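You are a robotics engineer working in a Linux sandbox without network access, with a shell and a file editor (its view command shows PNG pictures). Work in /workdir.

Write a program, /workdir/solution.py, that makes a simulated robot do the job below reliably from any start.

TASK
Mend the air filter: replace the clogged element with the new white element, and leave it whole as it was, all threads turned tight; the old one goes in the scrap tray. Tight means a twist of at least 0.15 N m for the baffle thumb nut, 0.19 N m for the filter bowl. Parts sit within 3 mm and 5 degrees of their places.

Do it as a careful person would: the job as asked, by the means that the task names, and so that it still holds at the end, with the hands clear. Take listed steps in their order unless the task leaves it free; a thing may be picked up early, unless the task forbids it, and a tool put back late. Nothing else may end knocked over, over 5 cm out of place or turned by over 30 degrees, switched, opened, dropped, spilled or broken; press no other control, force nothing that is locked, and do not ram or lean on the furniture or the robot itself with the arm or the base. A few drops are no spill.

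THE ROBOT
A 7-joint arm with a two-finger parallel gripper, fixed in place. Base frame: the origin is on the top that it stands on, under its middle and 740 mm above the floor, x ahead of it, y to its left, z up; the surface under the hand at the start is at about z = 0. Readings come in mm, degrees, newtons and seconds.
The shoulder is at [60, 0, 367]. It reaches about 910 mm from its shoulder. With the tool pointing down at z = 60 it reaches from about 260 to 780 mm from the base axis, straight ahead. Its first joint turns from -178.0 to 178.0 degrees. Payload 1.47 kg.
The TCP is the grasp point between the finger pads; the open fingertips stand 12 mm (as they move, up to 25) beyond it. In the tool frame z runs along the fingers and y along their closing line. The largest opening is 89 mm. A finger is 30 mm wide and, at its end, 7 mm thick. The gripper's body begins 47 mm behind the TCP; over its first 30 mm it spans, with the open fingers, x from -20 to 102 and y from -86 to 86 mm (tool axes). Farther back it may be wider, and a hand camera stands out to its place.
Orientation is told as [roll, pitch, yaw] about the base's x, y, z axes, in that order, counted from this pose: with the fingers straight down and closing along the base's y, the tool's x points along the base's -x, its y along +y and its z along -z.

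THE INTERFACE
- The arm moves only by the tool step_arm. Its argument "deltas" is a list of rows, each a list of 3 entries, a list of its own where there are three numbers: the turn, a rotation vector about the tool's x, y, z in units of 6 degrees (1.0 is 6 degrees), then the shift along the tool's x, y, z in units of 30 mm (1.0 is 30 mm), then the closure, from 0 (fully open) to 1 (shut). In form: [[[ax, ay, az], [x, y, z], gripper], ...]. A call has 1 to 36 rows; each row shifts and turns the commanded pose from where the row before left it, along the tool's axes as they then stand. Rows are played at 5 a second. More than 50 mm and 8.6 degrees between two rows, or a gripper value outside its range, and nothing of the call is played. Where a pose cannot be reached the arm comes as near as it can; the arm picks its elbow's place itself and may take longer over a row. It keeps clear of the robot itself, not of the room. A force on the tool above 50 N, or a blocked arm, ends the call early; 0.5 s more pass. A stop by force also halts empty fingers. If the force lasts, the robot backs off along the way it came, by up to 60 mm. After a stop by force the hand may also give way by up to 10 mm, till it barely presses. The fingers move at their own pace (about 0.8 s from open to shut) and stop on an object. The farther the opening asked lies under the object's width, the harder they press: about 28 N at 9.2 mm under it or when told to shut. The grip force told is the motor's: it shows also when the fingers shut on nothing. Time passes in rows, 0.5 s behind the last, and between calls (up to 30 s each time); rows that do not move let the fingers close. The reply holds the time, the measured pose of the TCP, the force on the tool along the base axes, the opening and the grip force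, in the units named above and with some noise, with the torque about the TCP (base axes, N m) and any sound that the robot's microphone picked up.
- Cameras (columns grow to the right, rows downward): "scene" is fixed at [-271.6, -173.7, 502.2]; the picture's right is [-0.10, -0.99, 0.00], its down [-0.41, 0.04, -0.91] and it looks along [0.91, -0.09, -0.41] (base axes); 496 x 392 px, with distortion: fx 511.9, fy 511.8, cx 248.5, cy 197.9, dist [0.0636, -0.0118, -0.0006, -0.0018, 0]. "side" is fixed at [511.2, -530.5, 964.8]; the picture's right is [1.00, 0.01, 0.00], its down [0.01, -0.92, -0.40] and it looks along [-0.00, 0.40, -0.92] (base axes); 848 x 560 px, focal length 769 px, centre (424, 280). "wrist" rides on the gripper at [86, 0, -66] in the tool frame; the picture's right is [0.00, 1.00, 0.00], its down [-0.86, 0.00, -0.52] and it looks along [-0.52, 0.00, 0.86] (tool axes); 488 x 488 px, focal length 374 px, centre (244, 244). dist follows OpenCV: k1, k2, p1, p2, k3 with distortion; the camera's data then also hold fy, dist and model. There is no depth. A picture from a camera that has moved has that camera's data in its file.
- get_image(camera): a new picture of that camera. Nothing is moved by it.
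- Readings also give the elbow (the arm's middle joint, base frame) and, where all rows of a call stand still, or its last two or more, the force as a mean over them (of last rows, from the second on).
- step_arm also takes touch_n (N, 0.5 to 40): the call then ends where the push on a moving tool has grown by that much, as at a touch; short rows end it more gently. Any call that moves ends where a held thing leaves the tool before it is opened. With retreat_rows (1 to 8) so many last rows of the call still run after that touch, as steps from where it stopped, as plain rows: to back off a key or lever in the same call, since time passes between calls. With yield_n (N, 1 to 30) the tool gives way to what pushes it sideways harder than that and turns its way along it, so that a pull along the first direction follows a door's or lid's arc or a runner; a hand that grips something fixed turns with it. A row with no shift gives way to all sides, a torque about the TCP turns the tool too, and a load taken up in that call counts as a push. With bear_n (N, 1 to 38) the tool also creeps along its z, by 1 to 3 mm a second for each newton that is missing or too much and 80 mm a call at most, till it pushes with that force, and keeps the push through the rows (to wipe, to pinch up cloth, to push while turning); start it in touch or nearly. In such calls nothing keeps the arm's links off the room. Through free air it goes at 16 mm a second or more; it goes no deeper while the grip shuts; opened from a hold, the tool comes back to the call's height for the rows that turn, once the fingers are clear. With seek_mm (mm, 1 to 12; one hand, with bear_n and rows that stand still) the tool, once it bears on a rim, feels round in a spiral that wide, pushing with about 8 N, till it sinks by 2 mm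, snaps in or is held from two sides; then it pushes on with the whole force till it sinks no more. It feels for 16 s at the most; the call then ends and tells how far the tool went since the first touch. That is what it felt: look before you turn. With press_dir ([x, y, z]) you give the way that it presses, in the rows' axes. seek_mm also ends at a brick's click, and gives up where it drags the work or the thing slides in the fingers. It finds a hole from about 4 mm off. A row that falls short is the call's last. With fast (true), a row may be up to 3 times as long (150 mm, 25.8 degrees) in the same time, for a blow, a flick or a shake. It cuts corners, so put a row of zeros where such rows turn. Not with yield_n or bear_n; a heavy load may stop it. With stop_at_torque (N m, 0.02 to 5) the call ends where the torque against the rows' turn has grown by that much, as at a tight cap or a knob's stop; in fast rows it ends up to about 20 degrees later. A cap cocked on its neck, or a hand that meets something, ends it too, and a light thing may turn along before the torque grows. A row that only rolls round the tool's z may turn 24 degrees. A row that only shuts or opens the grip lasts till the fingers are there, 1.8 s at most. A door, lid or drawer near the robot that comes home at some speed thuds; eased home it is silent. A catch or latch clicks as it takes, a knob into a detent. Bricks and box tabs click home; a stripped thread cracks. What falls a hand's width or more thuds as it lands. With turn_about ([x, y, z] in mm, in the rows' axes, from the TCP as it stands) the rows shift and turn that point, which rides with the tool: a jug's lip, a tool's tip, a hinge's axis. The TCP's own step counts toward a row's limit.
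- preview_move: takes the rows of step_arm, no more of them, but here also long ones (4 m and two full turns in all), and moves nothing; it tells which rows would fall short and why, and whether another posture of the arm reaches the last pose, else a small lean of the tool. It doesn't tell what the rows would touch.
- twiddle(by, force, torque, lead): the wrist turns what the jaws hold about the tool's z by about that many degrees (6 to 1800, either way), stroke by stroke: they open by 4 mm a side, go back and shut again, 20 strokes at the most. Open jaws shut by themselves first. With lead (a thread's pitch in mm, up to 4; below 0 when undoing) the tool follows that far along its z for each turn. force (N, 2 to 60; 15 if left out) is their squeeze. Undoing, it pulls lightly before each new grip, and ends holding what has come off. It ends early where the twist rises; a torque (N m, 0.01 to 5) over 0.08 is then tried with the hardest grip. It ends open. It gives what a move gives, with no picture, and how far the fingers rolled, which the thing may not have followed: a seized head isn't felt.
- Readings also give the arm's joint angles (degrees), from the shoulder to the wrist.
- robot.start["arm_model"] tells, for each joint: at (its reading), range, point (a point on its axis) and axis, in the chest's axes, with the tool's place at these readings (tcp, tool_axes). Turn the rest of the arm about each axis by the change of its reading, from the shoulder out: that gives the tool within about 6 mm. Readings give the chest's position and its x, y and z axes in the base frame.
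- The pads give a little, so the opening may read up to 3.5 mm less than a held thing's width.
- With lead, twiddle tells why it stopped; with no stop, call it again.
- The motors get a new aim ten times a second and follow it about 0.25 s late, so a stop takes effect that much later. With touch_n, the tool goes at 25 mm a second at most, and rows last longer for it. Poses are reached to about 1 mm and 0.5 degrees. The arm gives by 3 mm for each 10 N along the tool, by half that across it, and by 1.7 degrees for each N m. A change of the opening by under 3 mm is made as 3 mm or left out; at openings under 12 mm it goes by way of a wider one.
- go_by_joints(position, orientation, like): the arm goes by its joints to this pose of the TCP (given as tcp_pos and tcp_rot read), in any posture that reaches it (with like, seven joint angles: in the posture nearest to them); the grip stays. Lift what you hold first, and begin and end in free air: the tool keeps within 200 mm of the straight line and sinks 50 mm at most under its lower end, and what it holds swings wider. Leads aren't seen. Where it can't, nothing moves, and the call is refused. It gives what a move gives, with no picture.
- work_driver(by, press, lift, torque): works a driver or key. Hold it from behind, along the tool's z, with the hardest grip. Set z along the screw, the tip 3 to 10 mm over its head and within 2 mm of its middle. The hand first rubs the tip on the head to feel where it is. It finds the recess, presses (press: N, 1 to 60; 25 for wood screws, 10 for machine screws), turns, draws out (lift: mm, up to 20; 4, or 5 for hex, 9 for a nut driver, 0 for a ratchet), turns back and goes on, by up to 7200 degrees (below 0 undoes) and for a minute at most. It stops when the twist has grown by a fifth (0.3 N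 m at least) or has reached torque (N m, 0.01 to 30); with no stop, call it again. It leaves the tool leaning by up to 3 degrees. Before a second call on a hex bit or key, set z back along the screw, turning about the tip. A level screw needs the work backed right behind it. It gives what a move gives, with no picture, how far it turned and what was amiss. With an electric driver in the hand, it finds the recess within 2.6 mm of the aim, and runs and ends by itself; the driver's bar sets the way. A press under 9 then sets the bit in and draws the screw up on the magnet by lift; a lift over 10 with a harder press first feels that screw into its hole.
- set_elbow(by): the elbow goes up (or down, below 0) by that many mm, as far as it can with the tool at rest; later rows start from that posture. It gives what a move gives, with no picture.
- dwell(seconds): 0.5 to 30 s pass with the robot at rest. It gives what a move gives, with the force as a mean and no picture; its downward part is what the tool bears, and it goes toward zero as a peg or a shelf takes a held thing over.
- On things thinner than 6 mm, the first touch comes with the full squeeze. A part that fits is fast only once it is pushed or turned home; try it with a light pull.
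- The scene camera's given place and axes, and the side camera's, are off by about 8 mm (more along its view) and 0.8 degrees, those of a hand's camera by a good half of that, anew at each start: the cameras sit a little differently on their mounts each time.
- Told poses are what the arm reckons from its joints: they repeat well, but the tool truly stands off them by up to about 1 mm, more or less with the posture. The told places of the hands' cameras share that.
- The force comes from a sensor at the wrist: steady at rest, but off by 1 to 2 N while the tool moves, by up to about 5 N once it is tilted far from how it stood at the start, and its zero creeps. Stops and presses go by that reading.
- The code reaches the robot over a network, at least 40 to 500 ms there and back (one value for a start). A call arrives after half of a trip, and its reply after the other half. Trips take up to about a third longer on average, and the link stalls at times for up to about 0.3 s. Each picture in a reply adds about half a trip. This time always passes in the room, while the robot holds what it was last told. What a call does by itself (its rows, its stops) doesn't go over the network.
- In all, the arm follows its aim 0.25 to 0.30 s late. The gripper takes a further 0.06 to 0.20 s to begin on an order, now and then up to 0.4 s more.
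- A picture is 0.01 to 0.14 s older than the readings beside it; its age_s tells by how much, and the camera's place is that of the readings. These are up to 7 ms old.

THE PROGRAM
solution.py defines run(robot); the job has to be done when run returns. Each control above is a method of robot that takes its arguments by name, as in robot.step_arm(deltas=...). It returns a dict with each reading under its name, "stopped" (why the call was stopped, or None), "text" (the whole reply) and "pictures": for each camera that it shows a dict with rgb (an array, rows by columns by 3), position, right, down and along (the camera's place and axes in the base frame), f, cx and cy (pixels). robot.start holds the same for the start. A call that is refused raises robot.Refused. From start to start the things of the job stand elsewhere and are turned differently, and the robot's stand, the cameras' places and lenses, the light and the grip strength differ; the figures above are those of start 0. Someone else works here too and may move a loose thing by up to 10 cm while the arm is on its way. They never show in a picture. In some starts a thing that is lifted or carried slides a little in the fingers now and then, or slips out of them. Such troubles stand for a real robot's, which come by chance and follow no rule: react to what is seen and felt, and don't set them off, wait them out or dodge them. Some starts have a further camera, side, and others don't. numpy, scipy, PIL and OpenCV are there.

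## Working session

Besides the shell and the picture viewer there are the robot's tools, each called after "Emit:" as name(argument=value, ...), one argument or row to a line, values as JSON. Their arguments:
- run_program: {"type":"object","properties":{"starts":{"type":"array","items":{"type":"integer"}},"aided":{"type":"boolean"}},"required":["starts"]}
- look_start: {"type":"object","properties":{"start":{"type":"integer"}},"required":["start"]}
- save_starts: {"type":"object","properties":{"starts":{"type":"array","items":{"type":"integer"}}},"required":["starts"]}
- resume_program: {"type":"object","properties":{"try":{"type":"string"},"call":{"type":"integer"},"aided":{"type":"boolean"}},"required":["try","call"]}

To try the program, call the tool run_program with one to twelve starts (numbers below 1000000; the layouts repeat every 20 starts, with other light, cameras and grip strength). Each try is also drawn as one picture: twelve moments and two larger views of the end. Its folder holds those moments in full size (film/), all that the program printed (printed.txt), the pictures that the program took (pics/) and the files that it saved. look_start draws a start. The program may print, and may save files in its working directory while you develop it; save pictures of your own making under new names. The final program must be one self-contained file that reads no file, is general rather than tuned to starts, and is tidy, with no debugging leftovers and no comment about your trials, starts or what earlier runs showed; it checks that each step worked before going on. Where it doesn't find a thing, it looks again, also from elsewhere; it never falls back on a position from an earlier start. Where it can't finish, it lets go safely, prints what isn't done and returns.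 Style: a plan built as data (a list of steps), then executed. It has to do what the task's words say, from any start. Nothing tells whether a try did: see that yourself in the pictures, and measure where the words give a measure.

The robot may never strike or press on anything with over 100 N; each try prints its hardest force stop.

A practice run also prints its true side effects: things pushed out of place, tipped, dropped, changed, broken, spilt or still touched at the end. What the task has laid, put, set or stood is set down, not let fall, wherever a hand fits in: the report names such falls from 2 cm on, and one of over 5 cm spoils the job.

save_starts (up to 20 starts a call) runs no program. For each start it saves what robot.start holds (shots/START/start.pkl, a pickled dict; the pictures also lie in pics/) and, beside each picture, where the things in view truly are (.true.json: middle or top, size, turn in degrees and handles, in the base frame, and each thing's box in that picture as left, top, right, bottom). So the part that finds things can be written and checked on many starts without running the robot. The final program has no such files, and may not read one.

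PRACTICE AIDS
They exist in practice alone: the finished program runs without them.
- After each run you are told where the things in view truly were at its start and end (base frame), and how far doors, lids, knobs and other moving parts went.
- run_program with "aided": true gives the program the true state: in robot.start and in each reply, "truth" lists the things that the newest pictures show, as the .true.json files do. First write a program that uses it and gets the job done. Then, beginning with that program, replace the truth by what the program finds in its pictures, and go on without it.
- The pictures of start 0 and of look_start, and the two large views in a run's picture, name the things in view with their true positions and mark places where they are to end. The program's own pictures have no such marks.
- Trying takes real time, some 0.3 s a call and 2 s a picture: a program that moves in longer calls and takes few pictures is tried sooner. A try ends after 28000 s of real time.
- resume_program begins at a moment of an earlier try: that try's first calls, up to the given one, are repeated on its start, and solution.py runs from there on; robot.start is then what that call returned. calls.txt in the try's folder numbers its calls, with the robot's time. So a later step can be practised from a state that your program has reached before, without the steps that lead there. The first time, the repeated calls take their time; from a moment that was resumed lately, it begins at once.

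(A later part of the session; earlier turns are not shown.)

View /tmp/ends24.png

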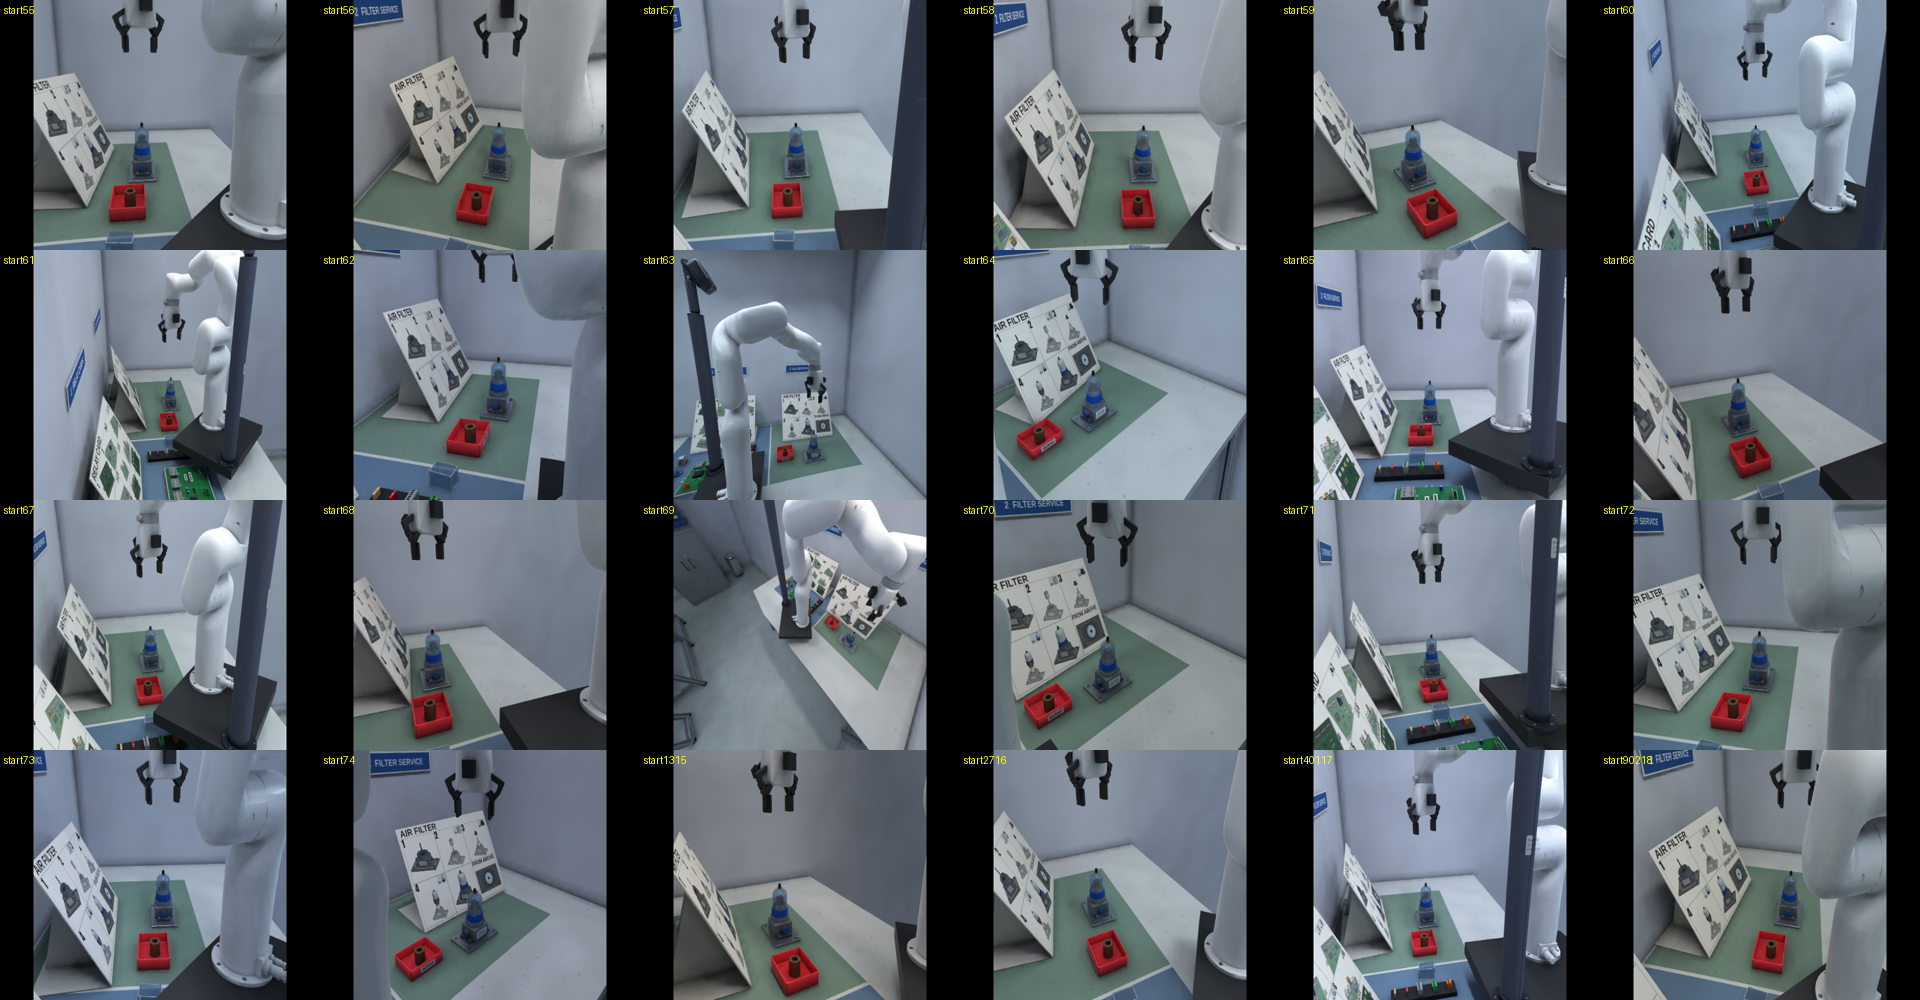

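View /tmp/drop_sheet.png

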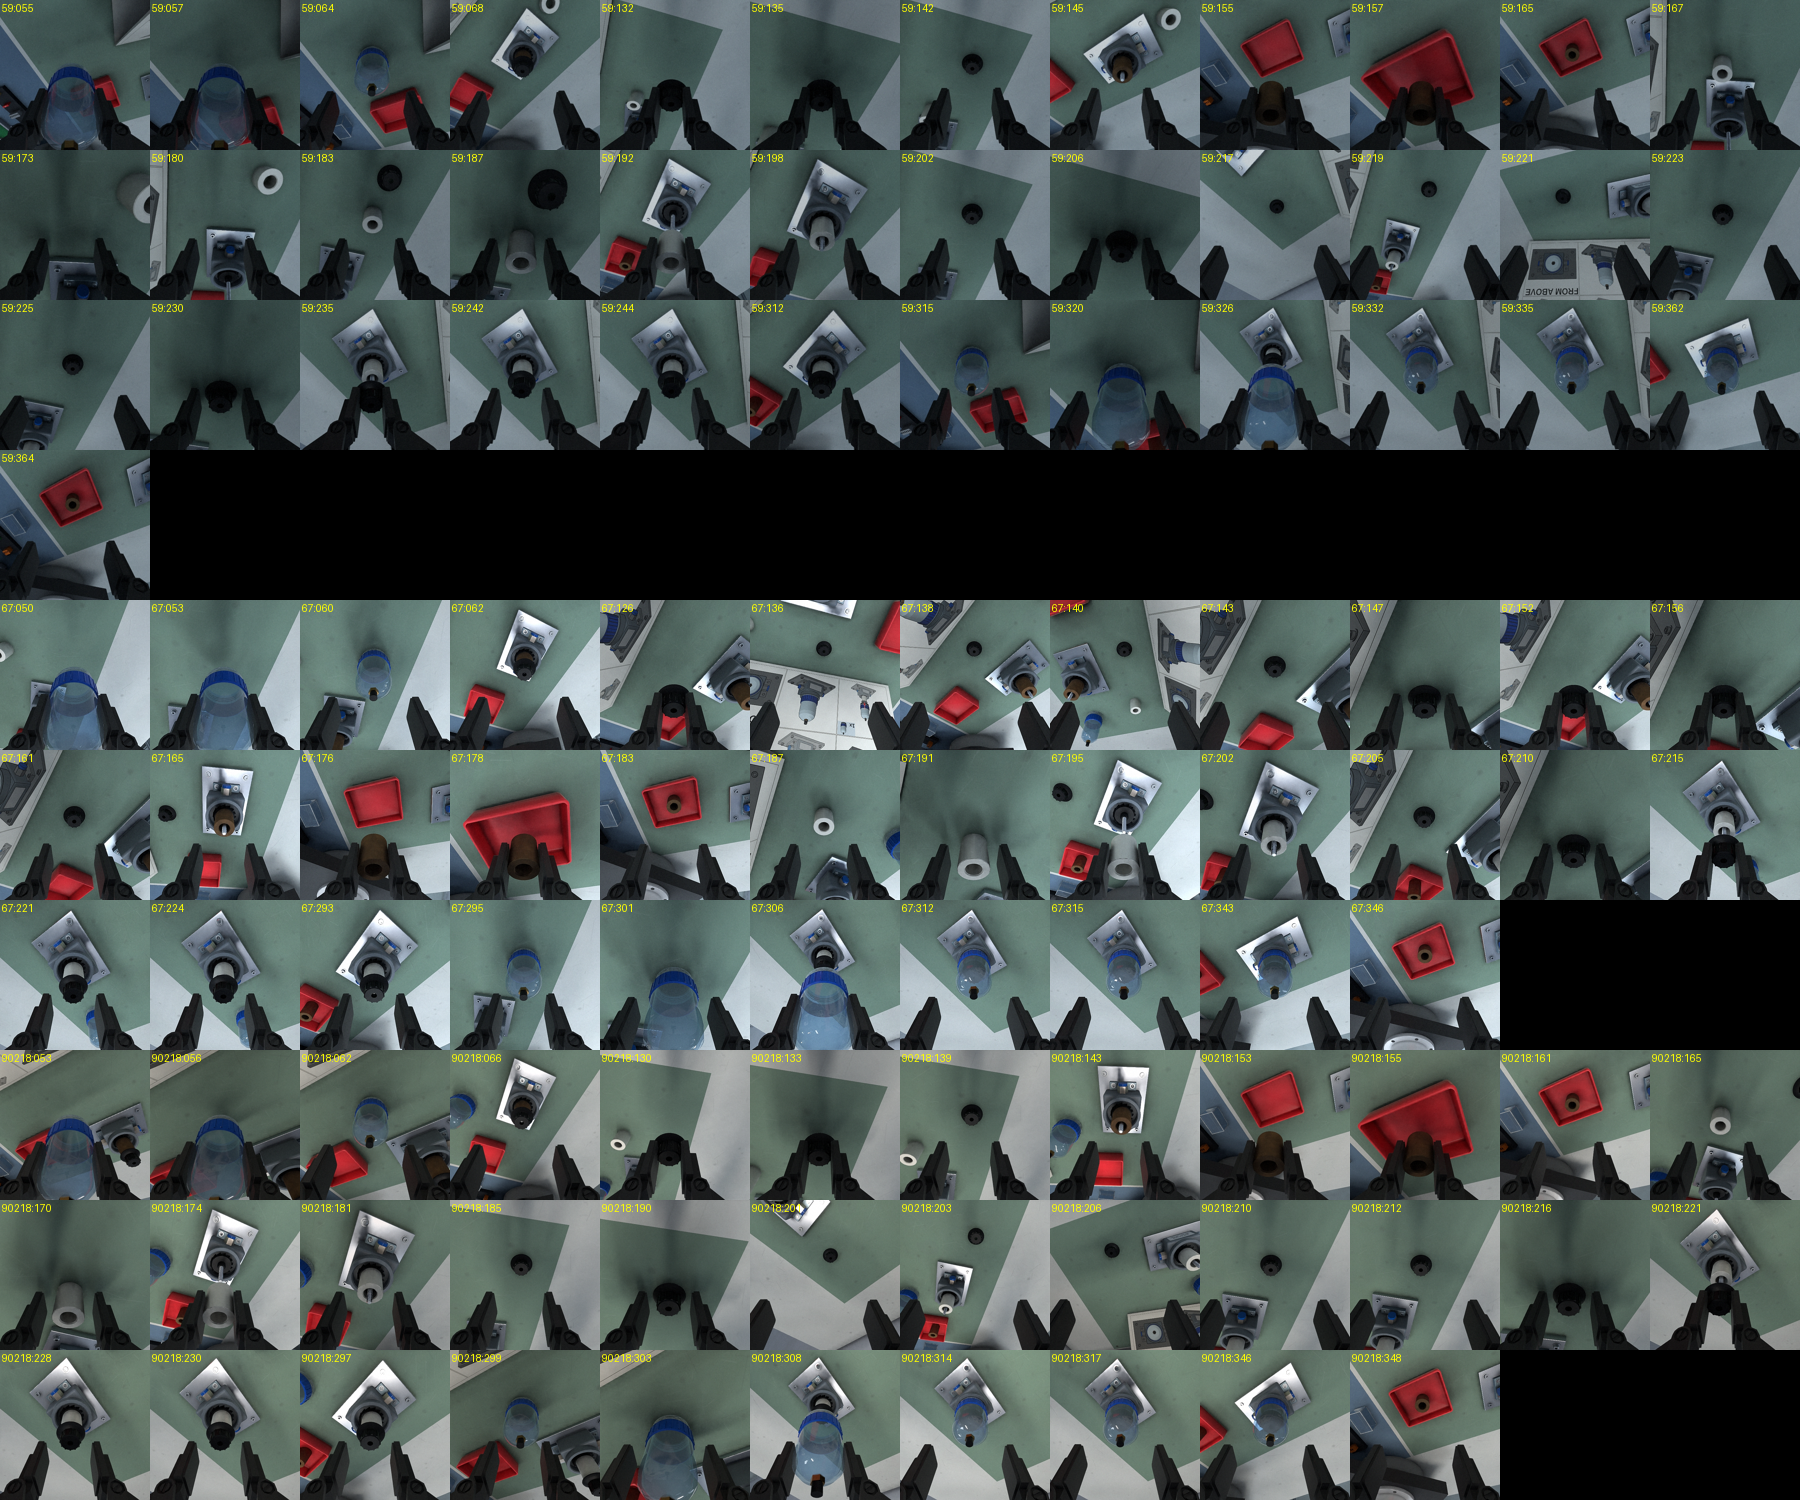

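View /tmp/moved_sheet.png

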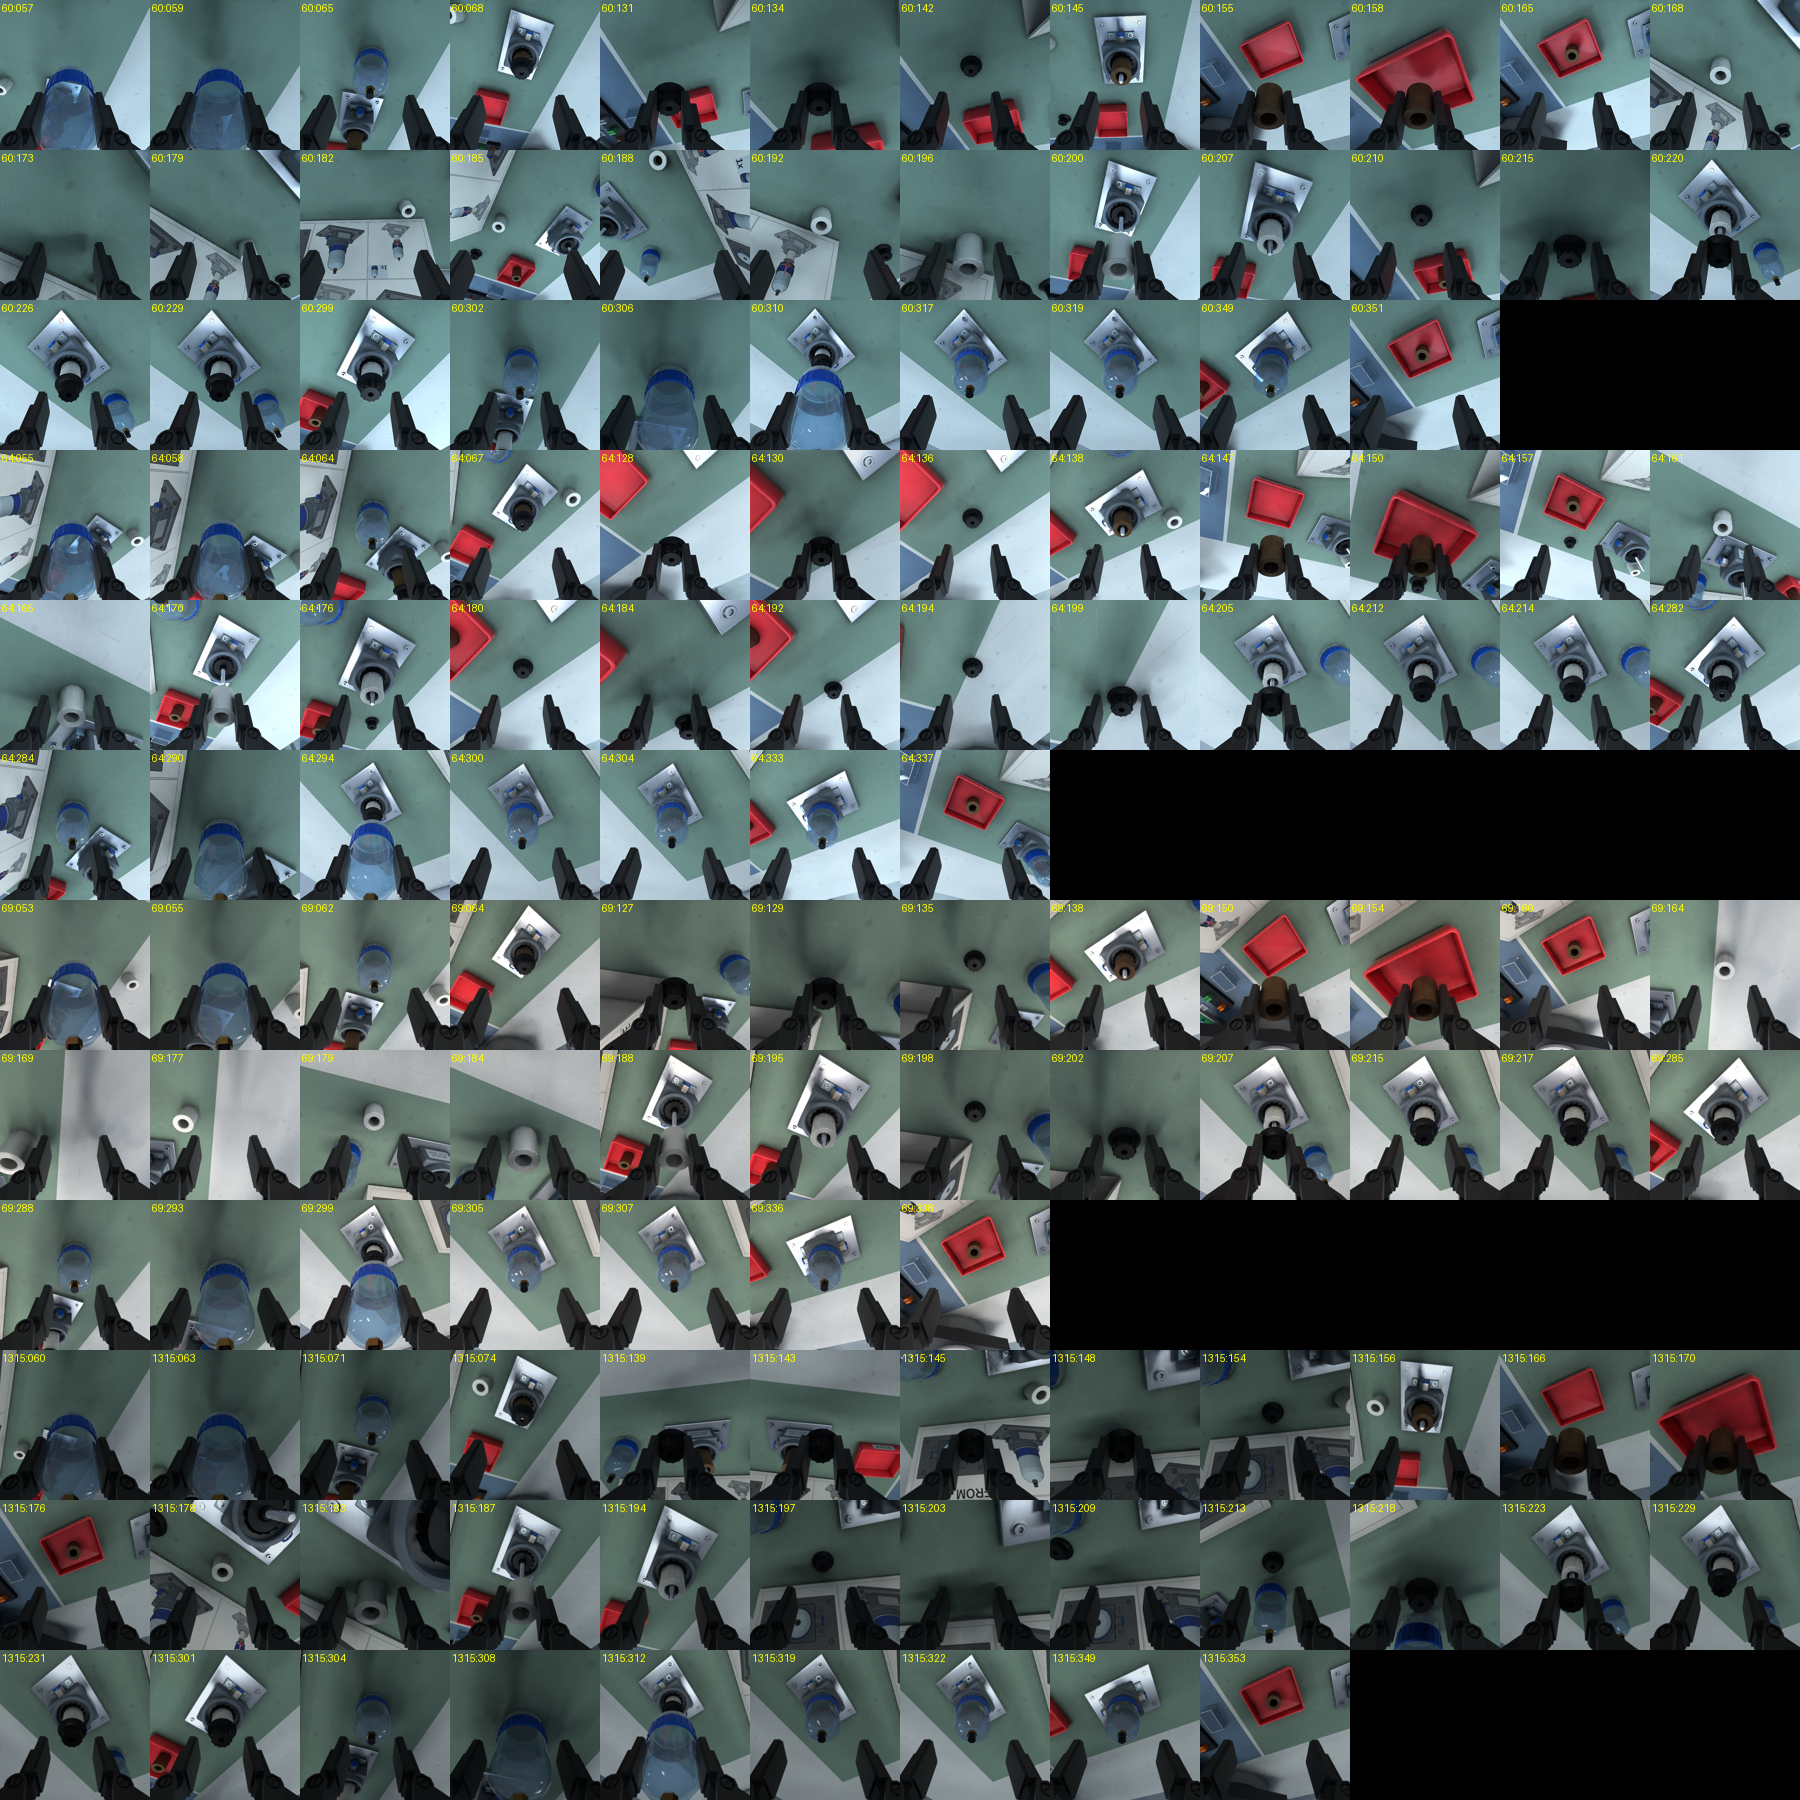

